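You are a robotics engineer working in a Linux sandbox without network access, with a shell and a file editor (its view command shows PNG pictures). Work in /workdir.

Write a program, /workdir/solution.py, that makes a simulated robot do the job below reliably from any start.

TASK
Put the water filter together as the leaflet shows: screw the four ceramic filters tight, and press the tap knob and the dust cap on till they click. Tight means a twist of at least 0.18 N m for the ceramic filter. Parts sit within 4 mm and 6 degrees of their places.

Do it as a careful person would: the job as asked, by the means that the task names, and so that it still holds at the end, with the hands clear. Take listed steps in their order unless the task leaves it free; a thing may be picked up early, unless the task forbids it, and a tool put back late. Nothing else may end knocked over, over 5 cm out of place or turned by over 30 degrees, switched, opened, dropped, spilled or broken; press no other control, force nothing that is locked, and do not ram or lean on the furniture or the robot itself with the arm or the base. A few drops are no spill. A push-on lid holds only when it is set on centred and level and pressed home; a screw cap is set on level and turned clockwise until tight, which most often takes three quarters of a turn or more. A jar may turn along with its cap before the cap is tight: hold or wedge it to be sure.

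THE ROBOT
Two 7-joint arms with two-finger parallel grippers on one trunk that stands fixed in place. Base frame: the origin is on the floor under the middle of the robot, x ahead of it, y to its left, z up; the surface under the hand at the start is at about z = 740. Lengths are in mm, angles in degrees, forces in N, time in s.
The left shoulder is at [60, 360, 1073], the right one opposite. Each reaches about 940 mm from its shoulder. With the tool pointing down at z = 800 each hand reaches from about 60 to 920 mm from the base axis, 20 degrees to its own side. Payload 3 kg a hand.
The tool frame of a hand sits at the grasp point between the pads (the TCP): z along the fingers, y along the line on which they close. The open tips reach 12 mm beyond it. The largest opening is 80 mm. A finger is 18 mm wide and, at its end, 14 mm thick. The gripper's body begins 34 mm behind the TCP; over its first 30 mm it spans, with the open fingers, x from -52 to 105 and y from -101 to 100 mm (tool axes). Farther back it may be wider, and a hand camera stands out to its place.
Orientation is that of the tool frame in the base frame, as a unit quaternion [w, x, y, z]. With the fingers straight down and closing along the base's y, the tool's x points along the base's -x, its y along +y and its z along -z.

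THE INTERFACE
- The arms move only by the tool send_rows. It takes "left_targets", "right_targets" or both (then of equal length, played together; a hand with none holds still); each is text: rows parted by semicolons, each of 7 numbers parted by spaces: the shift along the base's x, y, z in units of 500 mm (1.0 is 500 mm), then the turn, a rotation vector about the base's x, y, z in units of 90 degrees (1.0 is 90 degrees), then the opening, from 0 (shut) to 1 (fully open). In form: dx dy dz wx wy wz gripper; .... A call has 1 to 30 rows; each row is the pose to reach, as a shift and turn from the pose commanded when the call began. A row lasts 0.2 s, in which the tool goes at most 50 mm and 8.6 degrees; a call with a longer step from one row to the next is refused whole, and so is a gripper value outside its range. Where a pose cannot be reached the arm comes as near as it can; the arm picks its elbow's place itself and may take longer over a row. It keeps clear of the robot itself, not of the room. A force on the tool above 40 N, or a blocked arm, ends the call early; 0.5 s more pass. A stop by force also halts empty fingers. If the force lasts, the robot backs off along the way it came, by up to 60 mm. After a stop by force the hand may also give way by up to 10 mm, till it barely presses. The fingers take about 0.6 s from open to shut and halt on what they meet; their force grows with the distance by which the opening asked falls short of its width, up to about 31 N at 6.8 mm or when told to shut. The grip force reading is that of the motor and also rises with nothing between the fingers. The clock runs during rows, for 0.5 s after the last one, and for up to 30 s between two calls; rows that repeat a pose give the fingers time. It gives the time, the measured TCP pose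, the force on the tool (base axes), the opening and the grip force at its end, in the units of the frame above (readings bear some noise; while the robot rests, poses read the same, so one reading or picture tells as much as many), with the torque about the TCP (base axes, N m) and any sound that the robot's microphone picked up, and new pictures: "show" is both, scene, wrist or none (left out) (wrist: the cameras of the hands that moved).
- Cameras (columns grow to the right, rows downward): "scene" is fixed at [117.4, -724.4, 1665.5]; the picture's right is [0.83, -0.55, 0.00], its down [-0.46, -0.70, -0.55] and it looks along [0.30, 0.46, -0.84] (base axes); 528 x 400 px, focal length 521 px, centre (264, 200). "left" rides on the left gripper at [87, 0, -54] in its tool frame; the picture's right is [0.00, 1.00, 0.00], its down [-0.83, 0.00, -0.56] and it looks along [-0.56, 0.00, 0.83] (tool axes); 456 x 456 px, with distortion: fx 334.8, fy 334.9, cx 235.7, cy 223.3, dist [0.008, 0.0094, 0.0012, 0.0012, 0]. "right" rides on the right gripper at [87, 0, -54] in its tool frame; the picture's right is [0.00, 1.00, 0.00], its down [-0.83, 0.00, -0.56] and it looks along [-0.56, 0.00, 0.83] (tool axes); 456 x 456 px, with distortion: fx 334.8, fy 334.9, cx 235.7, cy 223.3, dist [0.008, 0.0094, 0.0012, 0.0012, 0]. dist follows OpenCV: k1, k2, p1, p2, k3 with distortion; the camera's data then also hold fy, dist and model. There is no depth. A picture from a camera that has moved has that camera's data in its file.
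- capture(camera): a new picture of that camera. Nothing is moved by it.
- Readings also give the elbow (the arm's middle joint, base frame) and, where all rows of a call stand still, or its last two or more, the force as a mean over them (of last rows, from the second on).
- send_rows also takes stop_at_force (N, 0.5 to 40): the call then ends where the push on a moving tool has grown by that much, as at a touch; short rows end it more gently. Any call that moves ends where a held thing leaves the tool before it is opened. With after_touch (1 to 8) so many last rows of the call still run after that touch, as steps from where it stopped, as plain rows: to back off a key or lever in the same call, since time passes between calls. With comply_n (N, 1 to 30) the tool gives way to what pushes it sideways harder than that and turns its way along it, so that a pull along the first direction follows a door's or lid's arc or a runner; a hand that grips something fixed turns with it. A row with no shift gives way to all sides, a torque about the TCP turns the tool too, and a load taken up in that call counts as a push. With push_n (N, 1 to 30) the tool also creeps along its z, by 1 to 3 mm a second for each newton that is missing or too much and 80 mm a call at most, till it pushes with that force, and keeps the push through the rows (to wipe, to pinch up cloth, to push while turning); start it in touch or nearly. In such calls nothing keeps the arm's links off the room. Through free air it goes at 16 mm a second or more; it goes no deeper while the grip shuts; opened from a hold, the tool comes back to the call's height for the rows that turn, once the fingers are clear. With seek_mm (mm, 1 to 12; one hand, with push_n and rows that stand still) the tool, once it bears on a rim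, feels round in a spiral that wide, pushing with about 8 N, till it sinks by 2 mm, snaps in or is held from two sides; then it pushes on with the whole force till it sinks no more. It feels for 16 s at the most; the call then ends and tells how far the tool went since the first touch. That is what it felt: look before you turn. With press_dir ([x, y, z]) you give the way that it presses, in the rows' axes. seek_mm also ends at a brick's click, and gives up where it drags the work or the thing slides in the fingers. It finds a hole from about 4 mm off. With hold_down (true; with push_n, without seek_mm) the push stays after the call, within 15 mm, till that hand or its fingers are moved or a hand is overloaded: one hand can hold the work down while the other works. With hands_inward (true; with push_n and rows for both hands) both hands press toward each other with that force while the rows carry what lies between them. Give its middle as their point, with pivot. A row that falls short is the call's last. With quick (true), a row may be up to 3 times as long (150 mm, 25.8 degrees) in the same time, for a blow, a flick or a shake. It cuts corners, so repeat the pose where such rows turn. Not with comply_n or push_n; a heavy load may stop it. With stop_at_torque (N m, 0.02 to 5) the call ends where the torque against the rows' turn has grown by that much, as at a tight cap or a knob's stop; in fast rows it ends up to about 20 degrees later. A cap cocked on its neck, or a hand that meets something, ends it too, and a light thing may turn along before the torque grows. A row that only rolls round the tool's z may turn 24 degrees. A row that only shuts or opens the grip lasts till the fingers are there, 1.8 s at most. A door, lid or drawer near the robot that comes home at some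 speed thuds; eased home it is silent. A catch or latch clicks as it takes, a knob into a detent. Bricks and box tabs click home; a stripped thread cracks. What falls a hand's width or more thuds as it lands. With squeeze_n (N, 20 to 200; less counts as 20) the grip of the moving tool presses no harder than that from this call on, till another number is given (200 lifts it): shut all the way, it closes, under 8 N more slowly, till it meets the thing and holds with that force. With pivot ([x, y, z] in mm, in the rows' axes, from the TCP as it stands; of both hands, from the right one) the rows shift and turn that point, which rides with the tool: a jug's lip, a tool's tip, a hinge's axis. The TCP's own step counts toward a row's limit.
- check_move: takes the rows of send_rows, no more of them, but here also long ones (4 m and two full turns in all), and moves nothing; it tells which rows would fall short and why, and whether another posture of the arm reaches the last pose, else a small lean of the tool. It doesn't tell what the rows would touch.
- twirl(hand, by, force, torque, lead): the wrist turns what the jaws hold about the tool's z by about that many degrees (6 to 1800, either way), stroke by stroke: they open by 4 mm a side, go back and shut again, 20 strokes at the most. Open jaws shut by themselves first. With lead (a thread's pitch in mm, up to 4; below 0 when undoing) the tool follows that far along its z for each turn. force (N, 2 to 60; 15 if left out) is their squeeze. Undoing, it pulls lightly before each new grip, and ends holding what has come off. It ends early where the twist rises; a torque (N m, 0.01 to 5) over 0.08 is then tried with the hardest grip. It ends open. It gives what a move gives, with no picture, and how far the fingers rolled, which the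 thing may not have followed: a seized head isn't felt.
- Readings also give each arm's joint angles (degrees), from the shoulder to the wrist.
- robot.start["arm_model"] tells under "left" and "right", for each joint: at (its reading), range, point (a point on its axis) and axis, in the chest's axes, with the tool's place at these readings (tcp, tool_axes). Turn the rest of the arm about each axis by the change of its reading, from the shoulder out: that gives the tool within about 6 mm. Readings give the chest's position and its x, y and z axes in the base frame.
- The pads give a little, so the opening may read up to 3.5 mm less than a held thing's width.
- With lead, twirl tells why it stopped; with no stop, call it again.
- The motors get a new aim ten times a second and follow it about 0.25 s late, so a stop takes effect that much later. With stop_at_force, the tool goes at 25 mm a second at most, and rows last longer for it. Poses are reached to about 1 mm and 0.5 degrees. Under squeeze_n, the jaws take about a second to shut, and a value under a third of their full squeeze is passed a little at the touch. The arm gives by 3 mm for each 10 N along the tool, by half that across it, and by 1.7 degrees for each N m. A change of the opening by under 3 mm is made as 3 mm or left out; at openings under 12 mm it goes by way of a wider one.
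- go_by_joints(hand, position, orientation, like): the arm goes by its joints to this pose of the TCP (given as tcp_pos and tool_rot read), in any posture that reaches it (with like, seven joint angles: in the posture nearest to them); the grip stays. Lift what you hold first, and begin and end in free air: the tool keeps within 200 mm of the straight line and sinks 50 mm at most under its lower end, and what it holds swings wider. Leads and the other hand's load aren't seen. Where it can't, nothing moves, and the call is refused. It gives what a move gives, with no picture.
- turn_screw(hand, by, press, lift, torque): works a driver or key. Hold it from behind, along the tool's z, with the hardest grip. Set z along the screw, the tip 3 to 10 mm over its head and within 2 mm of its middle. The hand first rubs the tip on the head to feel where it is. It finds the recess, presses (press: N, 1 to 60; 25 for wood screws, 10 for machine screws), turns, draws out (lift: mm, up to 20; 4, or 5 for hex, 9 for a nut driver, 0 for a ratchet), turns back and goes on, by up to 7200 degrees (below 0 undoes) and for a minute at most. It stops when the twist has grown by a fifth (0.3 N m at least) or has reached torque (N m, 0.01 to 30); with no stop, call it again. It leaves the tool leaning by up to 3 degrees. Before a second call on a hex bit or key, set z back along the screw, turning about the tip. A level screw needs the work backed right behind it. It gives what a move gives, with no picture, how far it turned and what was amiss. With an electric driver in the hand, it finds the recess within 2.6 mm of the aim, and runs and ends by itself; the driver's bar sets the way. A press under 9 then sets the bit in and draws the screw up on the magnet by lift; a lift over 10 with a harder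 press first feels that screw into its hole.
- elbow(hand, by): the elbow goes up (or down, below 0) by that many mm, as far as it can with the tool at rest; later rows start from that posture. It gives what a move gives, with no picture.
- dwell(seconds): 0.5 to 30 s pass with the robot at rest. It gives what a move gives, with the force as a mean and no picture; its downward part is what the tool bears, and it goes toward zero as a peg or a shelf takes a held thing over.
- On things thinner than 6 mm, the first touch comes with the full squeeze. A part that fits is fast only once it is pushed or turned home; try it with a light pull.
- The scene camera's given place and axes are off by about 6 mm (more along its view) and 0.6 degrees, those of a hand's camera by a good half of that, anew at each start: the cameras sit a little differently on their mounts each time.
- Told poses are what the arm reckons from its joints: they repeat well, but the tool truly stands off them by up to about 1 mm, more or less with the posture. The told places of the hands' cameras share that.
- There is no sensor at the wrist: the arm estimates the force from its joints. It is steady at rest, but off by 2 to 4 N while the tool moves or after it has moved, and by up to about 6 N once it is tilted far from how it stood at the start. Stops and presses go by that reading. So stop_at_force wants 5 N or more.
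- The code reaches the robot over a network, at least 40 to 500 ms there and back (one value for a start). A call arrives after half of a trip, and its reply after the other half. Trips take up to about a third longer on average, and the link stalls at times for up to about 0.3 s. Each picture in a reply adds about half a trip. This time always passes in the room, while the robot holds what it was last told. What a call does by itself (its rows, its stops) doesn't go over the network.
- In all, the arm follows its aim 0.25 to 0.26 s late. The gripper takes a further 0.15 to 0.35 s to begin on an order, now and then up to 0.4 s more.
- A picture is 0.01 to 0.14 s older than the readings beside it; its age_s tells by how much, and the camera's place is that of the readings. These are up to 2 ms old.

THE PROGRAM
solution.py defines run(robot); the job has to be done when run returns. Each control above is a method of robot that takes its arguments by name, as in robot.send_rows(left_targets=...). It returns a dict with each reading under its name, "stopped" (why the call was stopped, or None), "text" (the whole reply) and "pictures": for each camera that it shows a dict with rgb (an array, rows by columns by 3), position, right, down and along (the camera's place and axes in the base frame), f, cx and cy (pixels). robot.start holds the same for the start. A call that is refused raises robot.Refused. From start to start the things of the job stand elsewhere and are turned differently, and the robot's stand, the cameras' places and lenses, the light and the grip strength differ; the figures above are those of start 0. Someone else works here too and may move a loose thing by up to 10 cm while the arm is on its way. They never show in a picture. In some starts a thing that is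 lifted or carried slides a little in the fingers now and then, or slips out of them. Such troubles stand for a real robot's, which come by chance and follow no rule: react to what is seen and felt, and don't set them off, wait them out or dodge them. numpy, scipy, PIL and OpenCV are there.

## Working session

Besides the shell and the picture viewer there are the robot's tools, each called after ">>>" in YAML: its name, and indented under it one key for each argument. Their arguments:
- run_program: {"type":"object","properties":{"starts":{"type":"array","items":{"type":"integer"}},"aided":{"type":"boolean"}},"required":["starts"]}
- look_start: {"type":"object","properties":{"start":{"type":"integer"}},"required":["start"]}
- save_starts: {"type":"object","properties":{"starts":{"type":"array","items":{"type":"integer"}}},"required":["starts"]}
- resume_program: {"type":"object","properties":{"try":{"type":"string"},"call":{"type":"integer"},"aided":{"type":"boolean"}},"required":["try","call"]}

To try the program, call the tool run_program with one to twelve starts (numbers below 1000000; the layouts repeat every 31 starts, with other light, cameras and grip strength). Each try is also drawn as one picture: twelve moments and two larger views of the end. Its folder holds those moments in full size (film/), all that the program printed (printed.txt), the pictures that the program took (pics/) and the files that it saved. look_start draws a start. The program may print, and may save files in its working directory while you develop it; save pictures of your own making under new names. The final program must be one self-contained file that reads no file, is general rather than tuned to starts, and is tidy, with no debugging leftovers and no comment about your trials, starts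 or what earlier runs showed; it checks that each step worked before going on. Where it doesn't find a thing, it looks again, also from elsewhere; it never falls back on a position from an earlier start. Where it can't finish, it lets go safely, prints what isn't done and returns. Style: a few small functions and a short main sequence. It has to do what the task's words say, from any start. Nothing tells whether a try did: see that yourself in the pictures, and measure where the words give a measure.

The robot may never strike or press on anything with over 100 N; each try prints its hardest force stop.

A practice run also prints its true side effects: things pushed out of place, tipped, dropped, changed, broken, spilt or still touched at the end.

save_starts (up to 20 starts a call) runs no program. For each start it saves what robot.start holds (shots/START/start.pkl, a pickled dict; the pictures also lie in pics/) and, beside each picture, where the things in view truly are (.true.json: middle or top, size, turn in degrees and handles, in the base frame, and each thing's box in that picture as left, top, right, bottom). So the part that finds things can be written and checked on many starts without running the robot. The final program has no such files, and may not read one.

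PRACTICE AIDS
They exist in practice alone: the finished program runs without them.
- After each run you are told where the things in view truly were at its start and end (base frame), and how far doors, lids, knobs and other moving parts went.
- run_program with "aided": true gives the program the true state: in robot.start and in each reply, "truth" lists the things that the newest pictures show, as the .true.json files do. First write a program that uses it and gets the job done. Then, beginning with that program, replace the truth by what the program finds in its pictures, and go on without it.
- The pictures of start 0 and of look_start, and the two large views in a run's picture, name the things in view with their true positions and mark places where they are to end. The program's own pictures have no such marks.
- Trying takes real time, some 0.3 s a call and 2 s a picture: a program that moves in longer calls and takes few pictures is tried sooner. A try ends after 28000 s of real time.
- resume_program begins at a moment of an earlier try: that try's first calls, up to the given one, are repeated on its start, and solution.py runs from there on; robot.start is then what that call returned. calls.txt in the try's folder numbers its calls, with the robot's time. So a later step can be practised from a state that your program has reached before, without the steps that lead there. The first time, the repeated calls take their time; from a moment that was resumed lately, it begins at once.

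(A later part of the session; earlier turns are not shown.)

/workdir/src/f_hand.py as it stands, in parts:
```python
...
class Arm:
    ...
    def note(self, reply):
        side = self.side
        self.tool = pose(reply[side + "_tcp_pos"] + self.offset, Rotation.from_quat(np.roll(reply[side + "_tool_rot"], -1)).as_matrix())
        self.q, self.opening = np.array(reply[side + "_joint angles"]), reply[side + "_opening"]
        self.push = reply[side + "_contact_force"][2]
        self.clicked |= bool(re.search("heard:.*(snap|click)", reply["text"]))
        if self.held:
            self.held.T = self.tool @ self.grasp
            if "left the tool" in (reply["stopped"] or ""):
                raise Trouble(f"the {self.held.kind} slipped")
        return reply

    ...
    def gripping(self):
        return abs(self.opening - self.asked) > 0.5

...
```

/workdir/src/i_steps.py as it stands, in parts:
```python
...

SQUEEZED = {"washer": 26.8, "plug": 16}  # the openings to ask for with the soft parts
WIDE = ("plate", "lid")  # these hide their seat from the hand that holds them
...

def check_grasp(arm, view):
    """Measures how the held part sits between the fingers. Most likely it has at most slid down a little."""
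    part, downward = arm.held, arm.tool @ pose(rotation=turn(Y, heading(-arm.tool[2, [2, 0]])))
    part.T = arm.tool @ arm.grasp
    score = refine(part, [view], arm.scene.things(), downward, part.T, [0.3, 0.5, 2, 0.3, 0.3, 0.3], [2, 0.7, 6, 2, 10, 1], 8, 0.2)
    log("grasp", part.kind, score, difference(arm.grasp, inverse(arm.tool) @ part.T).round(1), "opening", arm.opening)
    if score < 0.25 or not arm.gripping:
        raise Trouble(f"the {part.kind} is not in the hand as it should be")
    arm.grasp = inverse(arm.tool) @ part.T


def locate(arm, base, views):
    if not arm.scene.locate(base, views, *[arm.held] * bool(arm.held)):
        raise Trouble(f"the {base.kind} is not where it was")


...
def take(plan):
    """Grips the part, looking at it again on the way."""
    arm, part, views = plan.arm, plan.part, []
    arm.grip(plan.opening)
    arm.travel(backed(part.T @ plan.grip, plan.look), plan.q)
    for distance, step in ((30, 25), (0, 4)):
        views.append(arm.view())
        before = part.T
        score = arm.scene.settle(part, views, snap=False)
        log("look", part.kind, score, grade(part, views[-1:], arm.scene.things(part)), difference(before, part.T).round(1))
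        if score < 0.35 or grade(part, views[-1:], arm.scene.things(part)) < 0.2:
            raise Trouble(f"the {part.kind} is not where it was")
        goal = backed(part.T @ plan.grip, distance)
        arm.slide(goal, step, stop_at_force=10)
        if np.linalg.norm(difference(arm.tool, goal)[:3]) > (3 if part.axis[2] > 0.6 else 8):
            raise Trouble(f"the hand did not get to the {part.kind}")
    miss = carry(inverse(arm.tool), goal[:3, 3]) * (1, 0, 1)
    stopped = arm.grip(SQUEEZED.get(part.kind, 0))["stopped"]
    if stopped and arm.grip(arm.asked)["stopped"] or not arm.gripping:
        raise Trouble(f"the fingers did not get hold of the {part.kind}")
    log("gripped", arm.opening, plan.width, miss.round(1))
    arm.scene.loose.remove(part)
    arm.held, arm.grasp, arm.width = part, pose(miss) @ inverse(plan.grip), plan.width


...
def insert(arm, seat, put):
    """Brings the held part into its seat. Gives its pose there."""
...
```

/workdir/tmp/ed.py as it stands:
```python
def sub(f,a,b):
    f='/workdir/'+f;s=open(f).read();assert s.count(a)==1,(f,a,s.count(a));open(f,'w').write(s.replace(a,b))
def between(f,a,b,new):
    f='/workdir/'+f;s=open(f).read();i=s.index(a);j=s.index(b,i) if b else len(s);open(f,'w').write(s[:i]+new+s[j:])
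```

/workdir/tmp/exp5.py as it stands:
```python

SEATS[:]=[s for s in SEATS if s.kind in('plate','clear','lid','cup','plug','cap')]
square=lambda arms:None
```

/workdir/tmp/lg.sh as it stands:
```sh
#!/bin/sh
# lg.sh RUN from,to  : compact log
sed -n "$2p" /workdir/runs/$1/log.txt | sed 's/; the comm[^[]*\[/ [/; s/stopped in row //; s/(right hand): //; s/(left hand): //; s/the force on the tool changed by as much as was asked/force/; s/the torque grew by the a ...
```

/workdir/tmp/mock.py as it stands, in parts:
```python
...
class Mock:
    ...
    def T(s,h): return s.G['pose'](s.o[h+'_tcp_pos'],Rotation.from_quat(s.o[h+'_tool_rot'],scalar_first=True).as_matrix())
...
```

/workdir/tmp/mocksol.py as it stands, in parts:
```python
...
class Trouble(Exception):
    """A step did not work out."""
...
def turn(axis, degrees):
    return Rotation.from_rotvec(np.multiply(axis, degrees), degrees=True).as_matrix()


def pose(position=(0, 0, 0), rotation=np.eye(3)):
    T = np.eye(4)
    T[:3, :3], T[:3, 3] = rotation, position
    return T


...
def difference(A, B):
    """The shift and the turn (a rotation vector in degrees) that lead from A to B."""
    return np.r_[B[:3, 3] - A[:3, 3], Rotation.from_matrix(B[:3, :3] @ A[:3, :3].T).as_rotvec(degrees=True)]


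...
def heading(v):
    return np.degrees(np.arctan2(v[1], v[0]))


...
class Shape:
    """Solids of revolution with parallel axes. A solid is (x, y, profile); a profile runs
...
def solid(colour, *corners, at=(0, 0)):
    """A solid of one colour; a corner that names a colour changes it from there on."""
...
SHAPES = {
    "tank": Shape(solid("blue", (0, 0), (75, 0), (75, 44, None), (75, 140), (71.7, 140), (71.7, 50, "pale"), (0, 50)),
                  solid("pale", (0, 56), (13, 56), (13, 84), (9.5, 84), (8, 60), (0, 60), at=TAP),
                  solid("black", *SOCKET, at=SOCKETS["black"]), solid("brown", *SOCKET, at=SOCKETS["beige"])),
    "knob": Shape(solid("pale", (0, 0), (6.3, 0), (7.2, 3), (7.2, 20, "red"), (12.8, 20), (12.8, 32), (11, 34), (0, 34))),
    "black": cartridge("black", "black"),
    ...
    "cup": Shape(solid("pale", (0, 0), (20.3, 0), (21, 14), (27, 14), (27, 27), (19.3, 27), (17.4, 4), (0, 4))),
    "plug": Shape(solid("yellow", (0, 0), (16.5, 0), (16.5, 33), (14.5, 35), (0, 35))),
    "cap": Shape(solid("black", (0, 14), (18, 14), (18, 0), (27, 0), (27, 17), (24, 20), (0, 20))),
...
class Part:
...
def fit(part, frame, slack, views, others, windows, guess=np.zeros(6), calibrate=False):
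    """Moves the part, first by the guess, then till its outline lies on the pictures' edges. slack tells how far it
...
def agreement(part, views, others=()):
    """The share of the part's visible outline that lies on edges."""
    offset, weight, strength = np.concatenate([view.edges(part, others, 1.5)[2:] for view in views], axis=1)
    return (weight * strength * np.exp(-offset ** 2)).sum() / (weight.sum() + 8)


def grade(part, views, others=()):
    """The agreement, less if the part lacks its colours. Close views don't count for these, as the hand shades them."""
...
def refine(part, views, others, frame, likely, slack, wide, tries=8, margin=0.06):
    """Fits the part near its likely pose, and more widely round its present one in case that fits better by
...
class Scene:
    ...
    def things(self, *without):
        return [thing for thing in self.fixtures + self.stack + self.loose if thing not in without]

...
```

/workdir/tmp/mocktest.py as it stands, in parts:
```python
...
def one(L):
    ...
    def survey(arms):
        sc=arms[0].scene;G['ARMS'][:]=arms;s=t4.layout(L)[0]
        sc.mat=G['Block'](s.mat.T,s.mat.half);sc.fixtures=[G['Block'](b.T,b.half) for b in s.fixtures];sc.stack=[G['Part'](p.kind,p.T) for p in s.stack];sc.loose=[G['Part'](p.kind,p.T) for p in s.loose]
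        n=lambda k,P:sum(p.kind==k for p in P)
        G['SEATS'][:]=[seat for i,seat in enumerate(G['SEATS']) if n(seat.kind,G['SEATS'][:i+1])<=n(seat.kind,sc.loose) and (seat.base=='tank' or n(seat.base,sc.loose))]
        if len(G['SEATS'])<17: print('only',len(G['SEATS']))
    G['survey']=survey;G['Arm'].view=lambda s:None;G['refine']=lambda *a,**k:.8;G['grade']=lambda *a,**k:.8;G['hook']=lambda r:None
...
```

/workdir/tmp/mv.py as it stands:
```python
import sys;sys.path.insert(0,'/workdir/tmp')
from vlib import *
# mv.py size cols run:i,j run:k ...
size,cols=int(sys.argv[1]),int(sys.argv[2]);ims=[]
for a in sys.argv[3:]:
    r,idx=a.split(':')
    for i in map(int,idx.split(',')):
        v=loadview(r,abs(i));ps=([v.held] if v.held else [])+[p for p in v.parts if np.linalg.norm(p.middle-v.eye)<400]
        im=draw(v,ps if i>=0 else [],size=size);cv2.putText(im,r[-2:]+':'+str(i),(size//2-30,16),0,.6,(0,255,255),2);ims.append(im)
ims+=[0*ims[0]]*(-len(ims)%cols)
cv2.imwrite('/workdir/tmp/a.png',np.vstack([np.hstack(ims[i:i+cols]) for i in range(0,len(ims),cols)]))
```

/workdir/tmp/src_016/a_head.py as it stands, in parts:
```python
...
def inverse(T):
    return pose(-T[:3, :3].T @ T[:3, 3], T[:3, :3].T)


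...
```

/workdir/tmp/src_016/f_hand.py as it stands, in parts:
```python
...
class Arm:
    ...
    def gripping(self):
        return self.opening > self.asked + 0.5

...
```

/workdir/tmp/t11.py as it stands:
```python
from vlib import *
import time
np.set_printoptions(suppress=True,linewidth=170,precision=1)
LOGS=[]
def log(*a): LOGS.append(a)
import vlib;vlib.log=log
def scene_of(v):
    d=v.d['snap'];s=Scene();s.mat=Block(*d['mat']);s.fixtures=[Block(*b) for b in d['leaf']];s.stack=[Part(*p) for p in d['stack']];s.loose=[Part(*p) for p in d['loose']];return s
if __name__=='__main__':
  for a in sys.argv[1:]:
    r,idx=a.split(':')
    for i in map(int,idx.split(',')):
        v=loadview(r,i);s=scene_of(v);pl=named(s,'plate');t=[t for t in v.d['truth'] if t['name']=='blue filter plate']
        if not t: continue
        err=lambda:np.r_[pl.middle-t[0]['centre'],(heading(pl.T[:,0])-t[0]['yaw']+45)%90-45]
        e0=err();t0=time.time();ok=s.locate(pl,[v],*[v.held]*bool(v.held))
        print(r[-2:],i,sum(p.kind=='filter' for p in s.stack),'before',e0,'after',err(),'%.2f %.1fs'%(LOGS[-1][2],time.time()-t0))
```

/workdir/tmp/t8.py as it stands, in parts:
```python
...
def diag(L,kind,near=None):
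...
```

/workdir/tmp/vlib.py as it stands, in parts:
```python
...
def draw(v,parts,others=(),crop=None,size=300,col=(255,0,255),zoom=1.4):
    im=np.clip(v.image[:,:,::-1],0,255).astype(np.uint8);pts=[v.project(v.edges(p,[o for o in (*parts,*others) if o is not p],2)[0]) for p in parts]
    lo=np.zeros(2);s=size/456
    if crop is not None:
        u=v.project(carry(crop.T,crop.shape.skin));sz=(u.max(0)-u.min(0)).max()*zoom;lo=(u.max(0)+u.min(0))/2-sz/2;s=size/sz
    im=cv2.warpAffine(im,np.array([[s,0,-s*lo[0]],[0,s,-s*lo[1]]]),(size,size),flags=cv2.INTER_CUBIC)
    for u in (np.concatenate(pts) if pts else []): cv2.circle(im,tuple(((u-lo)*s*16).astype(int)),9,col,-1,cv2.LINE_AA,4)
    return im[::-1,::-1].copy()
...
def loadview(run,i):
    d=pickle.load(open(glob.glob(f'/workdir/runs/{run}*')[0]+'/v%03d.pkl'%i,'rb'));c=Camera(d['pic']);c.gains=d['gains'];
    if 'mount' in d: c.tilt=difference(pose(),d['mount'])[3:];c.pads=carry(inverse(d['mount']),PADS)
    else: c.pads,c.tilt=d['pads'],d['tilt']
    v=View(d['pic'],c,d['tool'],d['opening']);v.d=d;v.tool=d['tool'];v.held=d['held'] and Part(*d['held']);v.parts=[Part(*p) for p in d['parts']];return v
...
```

View /workdir/tmp/a.png

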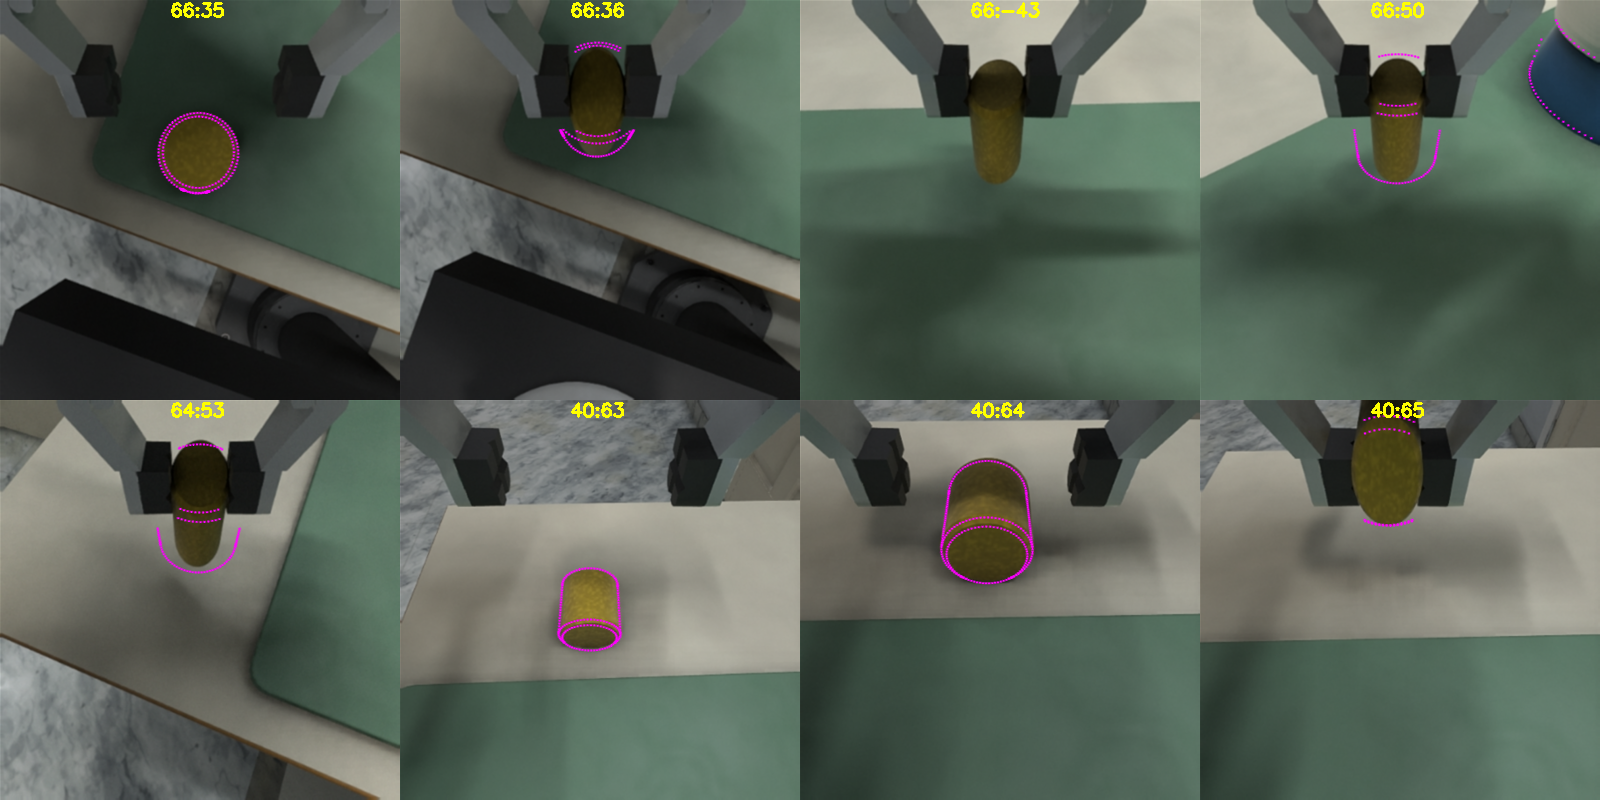

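```bash
cd /workdir && tmp/lg.sh 025_start66 101,108 190; echo; tmp/lg.sh 025_start40 124,131 170; tmp/lg.sh 025_start40 142,146 170; echo; tmp/lg.sh 025_start40 8,15; echo; tmp/lg.sh 025_start64 4,10; tmp/lg.sh 025_start64 28,37; tmp/lg.sh 025_start64 65,74;  python3 tmp/mv.py 380 4 025_start64:2,3,39,40 025_start40:23,24 025_start66:68,69
```

```text
v67  77 grasp plug 0.06 [ 0.   0.   0.4 -0.   0.   0. ] opening 18.3
  77 TROUBLE the plug is not in the hand as it should be
v68  79 grasp plug 0.06 [ 0.   0.   0.4 -0.   0.   0. ] opening 18.3
  79   REFUSED [27.0, 20.0, -10.0, 141.0, 10.0, 20.0, -8.0] -> 0 0 the plug slipped
  79 TROUBLE the plug slipped
v69  79 grasp plug 0.04 [-0.   0.  -0.7 -0.  -0.   0. ] opening 14.4
  79   call 225 {'force': 8} | 14 the force on the tool passed its limit at 40 N (the readings are [] [0.7, 0.1, 1.5] [519.1 230.6 790.3]
  79 down [-1.1  0.7  5.3  0.1  0.1  0.2]

v113 185 grasp plug 0.07 [ 0.  -0.   0.7  0.  -0.  -0. ] opening 19.0
 185 TROUBLE the plug is not in the hand as it should be
v114 186 grasp plug 0.14 [-0.  -0.  -0.5  0.  -0.  -0. ] opening 19.0
 186   REFUSED [-8.0, 20.0, 18.0, 141.0, -19.0, 20.0, -59.0] -> 0 0 the plug slipped
 186 TROUBLE the plug slipped
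v115v116v117v118v119v120v121v122v123v124v125v126v127 203 == ('plug', 'cup', (0, 0, 4)) wall 539 call 402
 205 plan plug [519. 250. 767.] 1.86 1.26 left 0.0 [  7.   8.   6. 143.  -2.  30. -36.]
v128 205 look plug 0.75 0.75 [ 0.5  0.4 -0.2 -0.   0.  -0. ]
v146 227 look plug 0.79 0.74 [ 0.1  0.1 -0.2  0.  -0.  -0. ]
 227 gripped 18.6 33 [ 0.4  0.  -0.5]
 227   REFUSED [2.0, 24.0, 10.0, 127.0, -7.0, 30.0, 52.0] -> 0 0 the plug slipped
 227 TROUBLE the plug slipped
v147 228 grasp plug 0.1 [-0.  -0.  -0.1  0.   0.  -0. ] opening 16.7

v20v21  74 base tank 0.51 [-0.2 -0.6 -0.8 -0.   0.  -0.1]
v22  74 look plate 0.76 0.76 [ 0.5  0.6  0.1 -0.   0.   0.1]
v23  77 look plate 0.5 0.39 [-0.3  0.1  0.6 -0.  -0.  -0.1]
  77 gripped 13.7 13.8 [-0.   0.   0.2]
v24  77 grasp plate 0.23 [-0.  -0.5  0.1  0.3 -0.   0. ] opening 13.7
  77 TROUBLE the plate is not in the hand as it should be
v25  79 grasp plate 0.21 [-0.1 -0.4  0.1  0.2 -0.1 -0. ] opening 13.7
  79   call 74 {'force': 8} | 13 force [] [-1.2, 1.3, 3.4] [540.9 269.4 780.8]

   1 plan plate [654. 165. 770.] 1.33 0.75 left 0.0 [ 18.  28.   1. 111.  -1.  41.  25.]
v0v1   3 base tank 0.64 [ 0.   0.2  0.4 -0.   0.  -0.1]
v2   5 look plate 0.69 0.69 [-0.1  0.  -0.  -0.   0.  -0. ]
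v3   7 look plate 0.34 0.28 [-0.8 -0.   1.4  0.  -0.   0. ]
   7 TROUBLE the plate is not where it was
v4v5v6  12 == ('plate', 'tank', (0, 0, 133)) wall 33 call 25
  14 plan plate [654. 165. 769.] 1.85 1.17 left 0.0 [ 26.  29.  -8. 111.   6.  41. -56.]
  28 gripped 3.2 3.1 [-0.3 -0.  -0.2]
v18  29 grasp clear 0.42 [ 0.6 -0.6  0.6  0.4 -0.3 -0.2] opening 3.2
  29      truth-est [ 0.7 -0.4 -0.4] tilt 6 6
  29 put 0.3 True [590.  -9. 893.] [ 33.   7.   7. 107.  -1.  66. -46.]
  30   REFUSED go_by_joints [12.0, 10.0, 6.0, 110.0, 2.0, 62.0, -36.0] -> [33.0, 7.0, 7.0, 107.0, -1.0, 66.0, -46.0] [517.0, -16.0, 1089.0] the clear 
  30 TROUBLE the clear slipped
v19v20v21  34 == ('clear', 'plate', (0, 0, 11)) wall 103 call 74
  38 plan clear [683. 251. 798.] 1.51 0.74 left 0.0 [ 24.  24.  -8. 108.   5.  48.  -0.]
v22  39 look clear 0.55 0.55 [-0.2 -0.5  0.2 -0.   0.  -0.1]
v23  40 look clear 0.61 0.63 [-0.2  0.   0.4 -0.  -0.  -0. ]
v38v39  51 inspect lid 0.68 [ 0.6  0.2 -0.   0.  -0.   0. ]
  51 == ('cup', 'lid', (0, 0, 13)) wall 166 call 129
  52 plan cup [481. 461. 760.] 1.2 0.95 left 0.0 [ -4.   8.  -9. 143.   3.  36. -28.]
v40  53 look cup 0.33 0.39 [ 1.4  1.   0.2  3.5 -3.1 -0. ]
  53 TROUBLE the cup is not where it was
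v41v42v43  56 == ('cup', 'lid', (0, 0, 13)) wall 180 call 143
  59 plan cup [482. 458. 761.] 2.36 1.55 left 0.0 [-23.  13.  -3. 138.  35.  48.  36.]
v44  60 look cup 0.8 0.86 [-0.1  0.2 -0.6 -0.   0.1 -0. ]
v45  60 look cup 0.72 0.71 [-0.1  0.1 -0.5  0.3  0.  -0. ]
  60 gripped 52.6 54 [-0.6  0.   0.3]
```

View /workdir/tmp/a.png

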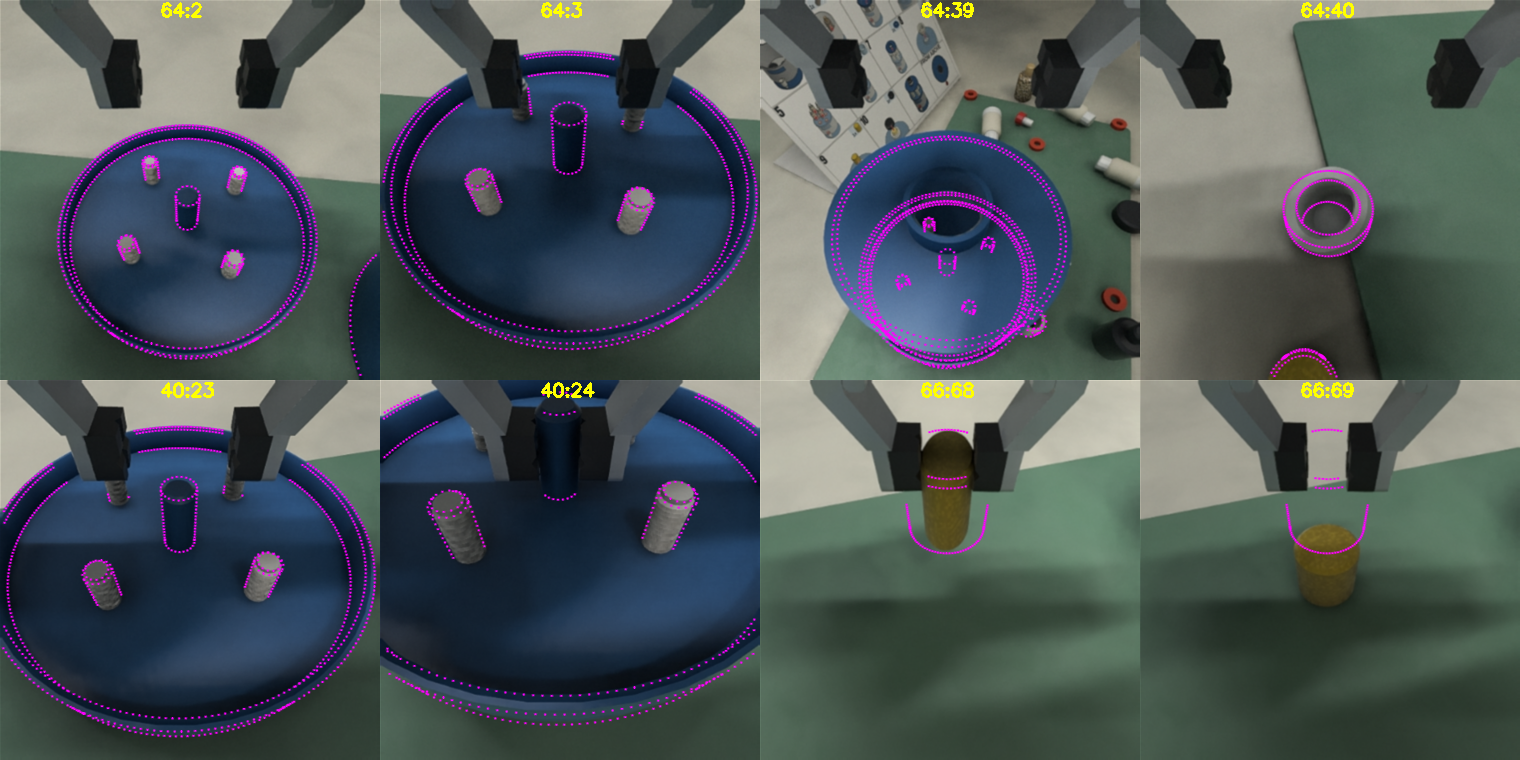

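```bash
cd /workdir && n=$(grep -n "== ('plug" runs/019_start32/log.txt | head -1 | cut -d: -f1); tmp/lg.sh 019_start32 $n,$((n+9)) 130; grep -n "SQUEEZED\|SOFT\|squeeze" runs/019_start32/solution.py | head; grep -h "gripped .* 29.8" runs/02*/log.txt | awk '{printf $3" "}'; echo; grep -h "grasp washer" runs/022*/log.txt | awk '{printf $NF" "}'; echo; for k in knob beige black plate washer filter clear lid cup; do echo $k $(grep -h " grasp $k " runs/02*/log.txt runs/019*/log.txt | sed "s/.*grasp $k //" | awk '{print $1}' | sort -n | head -4) / $(grep -h " look $k " runs/02*/log.txt runs/019*/log.txt | sed "s/.*look $k //" | awk '{print $1","$2}' | sort -n | head -5) / $(grep -h " inspect $k " runs/02*/log.txt runs/019*/log.txt | sed "s/.*inspect $k //" | awk '{print $1}' | sort -n | head -3); done; grep -l "slipped" runs/*/printed.txt
```

```text
  68 == ('plug', 'cup', (0, 0, 4)) call 878
  70 plan plug [386. 508. 767.] 3.17 2.89 left 12.0 [ -6.  -1. -17. 152.  -5.  41. -10.]
v77  71 look plug 0.82 0.82 [ 0.3  0.8 -0.1 -0.  -0.  -0. ]
v78  71 look plug 0.79 0.72 [ 0.1  0.  -0.4  0.  -0.  -0. ]
  71   call 885 {} | 2 the held thing left the tool [] [-1.2, 0.7, 0.4] [388.6 509.8 784.9]
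  71 TROUBLE the fingers did not get hold of the plug
v79v80v81  73 == ('plug', 'cup', (0, 0, 4)) call 894
  76 plan plug [386. 510. 767.] 3.82 2.87 left 12.0 [  2.  -1. -26. 152.  -2.  41.  -3.]
v82  76 look plug 0.77 0.77 [-0.   0.1 -0.2  0.  -0.   0. ]
v83  77 look plug 0.74 0.69 [ 0.   0.1 -0.1 -0.  -0.   0. ]
1141:SOFT = ("washer", "plug")
1198:    if arm.grip(plan.width - 3 if part.kind in SOFT else 0)["stopped"] or not arm.gripping:
27.6 27.9 28.2 27.7 28.3 28.1 28.1 28.1 28.1 27.7 28.1 27.7 28.1 28.1 28.0 28.0 28.0 28.0 
27.6 27.6 27.9 28.1 28.1 27.9 27.9 27.9 27.4 24.5 28.3 28.3 28.3 28.1 28.1 28.1 28.1 28.1 28.1 28.1 28.1 28.1 28.1 28.1 28.1 27.7 27.7 27.7 28.1 28.1 28.1 27.7 27.7 27.7 28.1 28.1 28.1 28.1 27.7 27.7 28.0 28.0 28.0 28.0 28.0 28.0 28.0 28.0 28.0 28.0 28.0 28.0 
knob 0.51 0.52 0.53 0.53 / 0.61,0.58 0.62,0.58 0.63,0.63 0.63,0.63 0.64,0.53 / 0.64
beige 0.48 0.55 0.55 0.56 / 0.54,0.5 0.59,0.59 0.63,0.59 0.64,0.61 0.65,0.65 / 0.6 0.6 0.63
black 0.42 0.48 0.48 0.5 / 0.52,0.44 0.52,0.54 0.63,0.63 0.64,0.63 0.64,0.64 / 0.55 0.56 0.56
plate 0.21 0.23 0.41 0.46 / 0.31,0.26 0.34,0.28 0.37,0.37 0.5,0.39 0.53,0.51 / 0.49 0.54 0.56
washer 0.49 0.49 0.5 0.51 / 0.01,0.01 0.39,0.04 0.79,0.79 0.8,0.8 0.81,0.81 / 0.72 0.79 0.79
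filter 0.09 0.32 0.33 0.34 / 0.51,0.66 0.54,0.49 0.57,0.53 0.6,0.58 0.6,0.58 / 0.69 0.74 0.76
clear 0.42 0.42 0.48 0.54 / 0.37,0.37 0.49,0.55 0.55,0.55 0.55,0.61 0.56,0.66 / 0.45 0.51 0.54
lid 0.48 0.5 0.52 0.57 / 0.45,0.44 0.59,0.5 0.64,0.56 0.72,0.71 0.76,0.76 / 0.68 0.68 0.7
cup 0.46 0.5 0.51 0.53 / 0.33,0.39 0.72,0.61 0.72,0.71 0.8,0.86 0.82,0.78 / 0.74 0.74 0.78
runs/016_start34/printed.txt
runs/017_start34/printed.txt
runs/022_start64/printed.txt
runs/022_start68/printed.txt
runs/025_start40/printed.txt
runs/025_start64/printed.txt
runs/025_start66/printed.txt
```

```bash
cd /workdir && python3 - <<'EOF'
import sys;sys.path.insert(0,'/workdir/tmp')
from ed import *
I,F='src/i_steps.py','src/f_hand.py'
sub(I,'"plug": 16}','"plug": 21}')
between(I,'def check_grasp','def locate(','''def check_grasp(arm, view):
    """Measures how the held part sits between the fingers. Most likely it has at most slid down a little."""
    part, downward = arm.held, arm.tool @ pose(rotation=turn(Y, heading(-arm.tool[2, [2, 0]])))
    squash = inverse(arm.grasp) @ np.diag([1, (arm.opening + 1.5) / arm.width if part.kind in SQUEEZED else 1, 1, 1]) @ arm.grasp
    seen = Part(part.kind, arm.tool @ arm.grasp @ squash)
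    score = refine(seen, [view], arm.scene.things(), downward, seen.T, [0.3, 0.5, 2, 0.3, 0.3, 0.3], [2, 0.7, 6, 2, 10, 1], 8, 0.2)
    log("grasp", part.kind, score, difference(arm.grasp, inverse(arm.tool) @ seen.T @ inverse(squash)).round(1), "opening", arm.opening)
    if score < 0.15 or not arm.gripping:
        raise Trouble(f"the {part.kind} is not in the hand as it should be")
    part.T = seen.T @ inverse(squash)
    arm.grasp = inverse(arm.tool) @ part.T


''')
sub(I,'if score < 0.35 or grade(part, views[-1:], arm.scene.things(part)) < 0.2:','if score < (0.35 if distance else 0.25) or grade(part, views[-1:], arm.scene.things(part)) < 0.17:')
sub(F,'return abs(self.opening - self.asked) > 0.5','return self.opening > self.asked + 0.5')
sub(F,'''                raise Trouble(f"the {self.held.kind} slipped")''','''                part, self.held = self.held, None
                raise Trouble(f"the {part.kind} slipped")''')
sub('tmp/mocktest.py',"""        if len(G['SEATS'])<17""","""        G['SEATS'][:]=[seat for seat in G['SEATS'] if seat.base=='tank' or n(seat.base,G['SEATS'])]
        G['SEATS'][:]=[seat for seat in G['SEATS'] if seat.base=='tank' or n(seat.base,G['SEATS'])]
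        if len(G['SEATS'])<17""")
EOF
cd tmp; export OMP_NUM_THREADS=1 OPENBLAS_NUM_THREADS=1; cat > t15.py <<'EOF'
from t11 import *
class A: pass
for r,i in (('025_start66',36),('025_start66',43),('025_start66',50),('025_start66',68),('025_start66',69),('025_start64',53),('025_start40',65),('022_start69',70),('022_start69',69)):
    v=loadview(r,i)
    if not v.held: continue
    out=[]
    for e in (-1.5,0,1.5):
        a=A();a.tool=v.tool;a.held=Part(v.held.kind,v.held.T);a.grasp=inverse(v.tool)@v.held.T;a.opening=v.d['opening']+e;a.width=33 if v.held.kind=='plug' else 29.8;a.scene=scene_of(v);a.gripping=True
        try: check_grasp(a,v)
        except Trouble: pass
        out.append(round(LOGS[-1][2],2))
        if e==0: d=LOGS[-1][3]
    print(r,i,v.held.kind,out,d)
ims=[]
for r,i in (('025_start40',63),('025_start40',64),('025_start66',69),('025_start66',42),('025_start66',41)):
    v=loadview(r,i);p=[p for p in v.parts if p.kind=='plug'];s=scene_of(v)
    if not p: p=[Part('plug',pose([519,230,749]))]
    p=p[0];g=[]
    for F in (pose(),pose(35*Z,turn(X,180))):
        q=Part('plug',p.T@F);fit(q,pose(q.middle),[3,3,3,3,3,3],[v],(),(5,3,2,1.5,1.5));g.append(round(agreement(q,[v]),2))
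    print(i,g);ims.append(draw(v,[],crop=p,size=300))
cv2.imwrite('a.png',np.clip(np.hstack(ims)*1.8,0,255))
EOF
python3 t15.py
```

```text
025_start66 36 plug [np.float64(0.55), np.float64(0.77), np.float64(0.45)] [-1.5  0.   2.   0.  -0.   0. ]
025_start66 43 plug [np.float64(0.41), np.float64(0.56), np.float64(0.34)] [-2.5 -0.1  3.7 -0.3 -2.6  0.5]
025_start66 50 plug [np.float64(0.42), np.float64(0.65), np.float64(0.37)] [-3.1  0.2  3.2 -0.5 -0.6  0.3]
025_start66 68 plug [np.float64(0.41), np.float64(0.61), np.float64(0.38)] [-3.2  0.2  1.8 -0.8 -2.1  0.4]
025_start66 69 plug [np.float64(0.03), np.float64(0.03), np.float64(0.04)] [-0.   0.  -0.2 -0.  -0.  -0. ]
025_start64 53 plug [np.float64(0.44), np.float64(0.61), np.float64(0.32)] [-3.   0.2 -0.7 -0.9 -3.6  0.2]
025_start40 65 plug [np.float64(0.54), np.float64(0.62), np.float64(0.47)] [ 0.   0.1 -0.1 -0.   0.   0. ]
022_start69 69 washer [np.float64(0.73), np.float64(0.67), np.float64(0.53)] [-0.1  0.1  0.  -0.  -0.  -0. ]
63 [np.float64(0.62), np.float64(0.52)]
64 [np.float64(0.59), np.float64(0.6)]
69 [np.float64(0.69), np.float64(0.7)]
42 [np.float64(0.66), np.float64(0.68)]
41 [np.float64(0.66), np.float64(0.68)][ WARN:0@5.205] global loadsave.cpp:1063 imwrite_ Unsupported depth image for selected encoder is fallbacked to CV_8U.
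```

View /workdir/tmp/a.png

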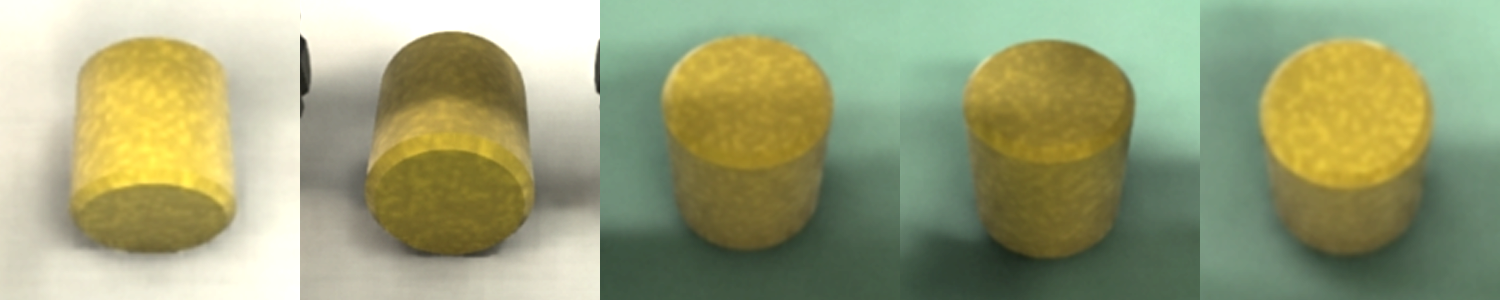

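```bash
cd /workdir/tmp; export OMP_NUM_THREADS=1 OPENBLAS_NUM_THREADS=1; cat > t16.py <<'EOF'
from t11 import *
np.set_printoptions(precision=2)
S={'top':SHAPES['plug'],'both':Shape(solid("yellow",(0,0),(14.5,0),(16.5,2),(16.5,33),(14.5,35),(0,35))),'none':Shape(solid("yellow",(0,0),(16.5,0),(16.5,35),(0,35)))}
for r,i in (('025_start40',63),('025_start40',64),('025_start66',69),('025_start66',42),('025_start66',41),('025_start64',52),('025_start64',51)):
    v=loadview(r,i);t=[t for t in v.d['truth'] if 'plug' in t['name']][0];p=[p for p in v.parts if p.kind=='plug'];p=p[0] if p else Part('plug',pose([519,230,749]));g=[]
    for k,s in S.items():
        q=Part('plug',p.T,s);fit(q,pose(q.middle),[3,3,3,3,3,3],[v],(),(5,3,2,1.5,1.5));g.append((k,round(float(agreement(q,[v])),2),(q.middle-t['centre']).round(1).tolist()))
    print(i,t['tilt'],t['size'],g)
print([t for t in loadview('025_start40',146).d['truth'] if 'plug' in t['name']])
for r,i in (('025_start66',36),('025_start66',43),('025_start66',50),('025_start66',68),('025_start64',53),('025_start40',65)):
    v=loadview(r,i);t=[t for t in v.d['truth'] if 'plug' in t['name']][0];grasp=inverse(v.tool)@v.held.T;out=[]
    for w in (-.5,0,.5,1,1.5,2):
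      row=[]
      for bulge in (1,1.1):
        q=Part('plug',v.tool@np.diag([bulge,(v.d['opening']+w)/33,1,1])@grasp,S['both']);fit(q,v.tool,[.3,.5,1,.3,.3,.3],[v],(),(5,3,2,1.5,1.5));row.append(round(float(agreement(q,[v])),2))
      out.append(row)
    print(i,v.d['opening'],'truth-est (tool)',v.tool[:3,:3].T@(t['centre']-v.held.middle),out)
EOF
python3 t16.py
```

```text
63 90 [33.0, 33.0, 35.0] [('top', 0.62, [0.1, 2.1, -2.6]), ('both', 0.74, [0.1, 1.2, -0.5]), ('none', 0.62, [0.1, 0.9, -2.2])]
64 90 [33.0, 33.0, 35.0] [('top', 0.59, [0.5, 2.1, -1.9]), ('both', 0.83, [0.4, 1.3, -0.7]), ('none', 0.49, [0.7, 2.0, -2.5])]
69 0 [33.0, 33.0, 35.0] [('top', 0.69, [0.6, -0.5, -0.1]), ('both', 0.75, [-0.2, -0.2, 0.4]), ('none', 0.55, [0.4, -0.5, -1.6])]
42 0 [33.0, 33.0, 35.0] [('top', 0.66, [1.6, -0.6, -0.3]), ('both', 0.71, [0.4, -0.5, 0.6]), ('none', 0.56, [1.0, -0.6, -1.5])]
41 0 [33.0, 33.0, 35.0] [('top', 0.66, [0.9, -0.7, -0.1]), ('both', 0.66, [0.4, -0.7, 0.2]), ('none', 0.62, [1.3, -0.8, -2.0])]
52 0 [33.0, 33.0, 35.0] [('top', 0.71, [0.4, 0.4, 0.2]), ('both', 0.74, [0.0, 0.3, 0.5]), ('none', 0.65, [-0.1, 0.2, -1.3])]
51 0 [33.0, 33.0, 35.0] [('top', 0.78, [0.3, 0.4, 0.1]), ('both', 0.77, [0.2, 0.3, 0.1]), ('none', 0.78, [0.3, 0.3, -1.3])]
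[{'name': 'yellow felt plug', 'centre': [599.0, 249.0, 766.0], 'size': [33.0, 33.0, 35.0], 'yaw': -159.0, 'tilt': 180, 'foot_top_z': [749.0, 784.0]}]
36 18.7 truth-est (tool) [-0.7   0.59  1.35] [[0.49, 0.47], [0.66, 0.63], [0.78, 0.71], [0.71, 0.61], [0.5, 0.42], [0.42, 0.42]]
43 18.7 truth-est (tool) [0.65 0.34 1.77] [[0.4, 0.34], [0.51, 0.33], [0.59, 0.36], [0.68, 0.5], [0.57, 0.47], [0.47, 0.42]]
50 18.3 truth-est (tool) [0.43 0.17 1.49] [[0.47, 0.35], [0.54, 0.36], [0.68, 0.45], [0.79, 0.58], [0.62, 0.48], [0.45, 0.37]]
68 18.3 truth-est (tool) [0.09 1.22 0.83] [[0.46, 0.33], [0.53, 0.35], [0.63, 0.43], [0.74, 0.47], [0.63, 0.41], [0.55, 0.4]]
53 18.9 truth-est (tool) [-0.68 -0.03 -0.93] [[0.5, 0.37], [0.54, 0.39], [0.65, 0.43], [0.62, 0.41], [0.52, 0.44], [0.49, 0.41]]
65 19.0 truth-est (tool) [ 1.12  0.91 -0.57] [[0.44, 0.53], [0.55, 0.66], [0.63, 0.69], [0.65, 0.66], [0.62, 0.57], [0.57, 0.5]]
```

```bash
cd /workdir && python3 - <<'EOF'
import sys;sys.path.insert(0,'/workdir/tmp')
from ed import *
sub('src/b_parts.py','(0, 0), (16.5, 0), (16.5, 33)','(0, 0), (14.5, 0), (16.5, 2), (16.5, 33)')
sub('src/i_steps.py','(arm.opening + 1.5) / arm.width','(arm.opening + 0.8) / arm.width')
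EOF
./mk.sh; cp solution.py tmp/mocksol.py
export OMP_NUM_THREADS=1 OPENBLAS_NUM_THREADS=1
(nohup nice python3 tmp/mocktest.py 0 4 5 6 8 11 12 14 16 19 20 21 24 26 > tmp/mock1.txt 2>&1 &)
./mk.sh tmp/exp5.py
```

```text
(no output)
```

>>> run_program:
  starts: [69,67]
  aided: true

```text
start 69: the program ran to its end; ended at 283 s after 163 calls; force stops 0; side effects: none; picture: runs/026_start69/film.png
truly, at the start (base frame, mm): steel filter tank middle [572.0, 20.0, 819.0], turned -90.0 degrees; black cartridge middle [578.0, -281.0, 789.0], turned 179.0 degrees; beige cartridge middle [445.0, -136.0, 789.0], turned -11.0 degrees; blue filter plate middle [665.0, 220.0, 769.0], turned -91.0 degrees; red rubber washer middle [369.0, 22.0, 753.0], turned -169.0 degrees; red rubber washer middle [389.0, -265.0, 753.0], turned 161.0 degrees; red rubber washer middle [638.0, -168.0, 753.0], turned -73.0 degrees; red rubber washer middle [612.0, -339.0, 753.0], turned 28.0 degrees; clear upper tank middle [672.0, 409.0, 798.0], turned -84.0 degrees; blue filter lid middle [442.0, 310.0, 762.0], turned -90.0 degrees; white filler cup middle [483.0, 181.0, 762.0], turned -124.0 degrees; yellow felt plug middle [545.0, 516.0, 757.0], turned -177.0 degrees; red tap knob middle [381.0, -459.0, 753.0], turned -152.0 degrees; ceramic filter middle [386.0, -39.0, 767.0], turned 123.0 degrees; ceramic filter middle [575.0, -114.0, 767.0], turned 107.0 degrees; ceramic filter middle [689.0, -91.0, 767.0], turned 95.0 degrees
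truly, at the end (base frame, mm): steel filter tank middle [573.0, 20.0, 819.0], turned -90.0 degrees; black cartridge middle [578.0, -281.0, 789.0], turned 179.0 degrees; beige cartridge middle [445.0, -136.0, 789.0], turned -11.0 degrees; blue filter plate middle [591.0, 20.0, 902.0], turned -90.0 degrees; red rubber washer middle [369.0, 22.0, 753.0], turned -169.0 degrees; red rubber washer middle [389.0, -265.0, 753.0], turned 161.0 degrees; red rubber washer middle [612.0, -339.0, 753.0], turned 28.0 degrees; clear upper tank middle [590.0, 21.0, 942.0], turned -144.0 degrees; blue filter lid middle [590.0, 20.0, 997.0], turned -119.0 degrees; white filler cup middle [589.0, 19.0, 1010.0], turned -139.0 degrees; yellow felt plug middle [589.0, 19.0, 1018.0], turned 131.0 degrees; red tap knob middle [381.0, -459.0, 753.0], turned -152.0 degrees; ceramic filter middle [387.0, -40.0, 767.0], turned 123.0 degrees; ceramic filter middle [575.0, -112.0, 768.0], turned 107.0 degrees; ceramic filter middle [595.0, -413.0, 768.0], turned -46.0 degrees; black dust cap middle [589.0, 19.0, 1034.0], turned 144.0 degrees
The water filter is put together.

start 67: the program ran to its end; ended at 340 s after 195 calls; force stops 0; side effects: none; picture: runs/026_start67/film.png
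truly, at the start (base frame, mm): steel filter tank middle [472.0, 20.0, 819.0], turned -90.0 degrees; black cartridge middle [267.0, 84.0, 789.0], turned 35.0 degrees; beige cartridge middle [316.0, -120.0, 789.0], turned -176.0 degrees; blue filter plate middle [628.0, 207.0, 768.0], turned -96.0 degrees; red rubber washer middle [401.0, -327.0, 753.0], turned 100.0 degrees; red rubber washer middle [445.0, -156.0, 753.0], turned 170.0 degrees; red rubber washer middle [289.0, -208.0, 753.0], turned -139.0 degrees; red rubber washer middle [571.0, -286.0, 753.0], turned -133.0 degrees; clear upper tank middle [584.0, 388.0, 798.0], turned 179.0 degrees; blue filter lid middle [342.0, 310.0, 762.0], turned -90.0 degrees; white filler cup middle [320.0, 2.0, 762.0], turned 5.0 degrees; yellow felt plug middle [270.0, 569.0, 757.0], turned 1.0 degrees; red tap knob middle [559.0, -338.0, 762.0], turned -27.0 degrees; ceramic filter middle [581.0, -448.0, 766.0], turned -153.0 degrees; ceramic filter middle [323.0, -331.0, 768.0], turned -90.0 degrees; ceramic filter middle [441.0, -460.0, 758.0], turned 109.0 degrees
truly, at the end (base frame, mm): steel filter tank middle [473.0, 20.0, 819.0], turned -90.0 degrees; black cartridge middle [267.0, 84.0, 789.0], turned 35.0 degrees; beige cartridge middle [316.0, -120.0, 789.0], turned -176.0 degrees; blue filter plate middle [490.0, 20.0, 902.0], turned 180.0 degrees; red rubber washer middle [401.0, -327.0, 753.0], turned 100.0 degrees; red rubber washer middle [445.0, -156.0, 753.0], turned 170.0 degrees; red rubber washer middle [289.0, -208.0, 753.0], turned -139.0 degrees; red rubber washer middle [571.0, -286.0, 753.0], turned -133.0 degrees; clear upper tank middle [490.0, 20.0, 942.0], turned 119.0 degrees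; blue filter lid middle [490.0, 21.0, 997.0], turned -120.0 degrees; white filler cup middle [490.0, 22.0, 1010.0], turned -10.0 degrees; yellow felt plug middle [489.0, 21.0, 1018.0], turned -161.0 degrees; red tap knob middle [559.0, -338.0, 762.0], turned -27.0 degrees; ceramic filter middle [581.0, -448.0, 766.0], turned -153.0 degrees; ceramic filter middle [323.0, -331.0, 768.0], turned -90.0 degrees; ceramic filter middle [441.0, -460.0, 758.0], turned 109.0 degrees
Trouble: the plate is not in the hand as it should be
The water filter is put together.
```

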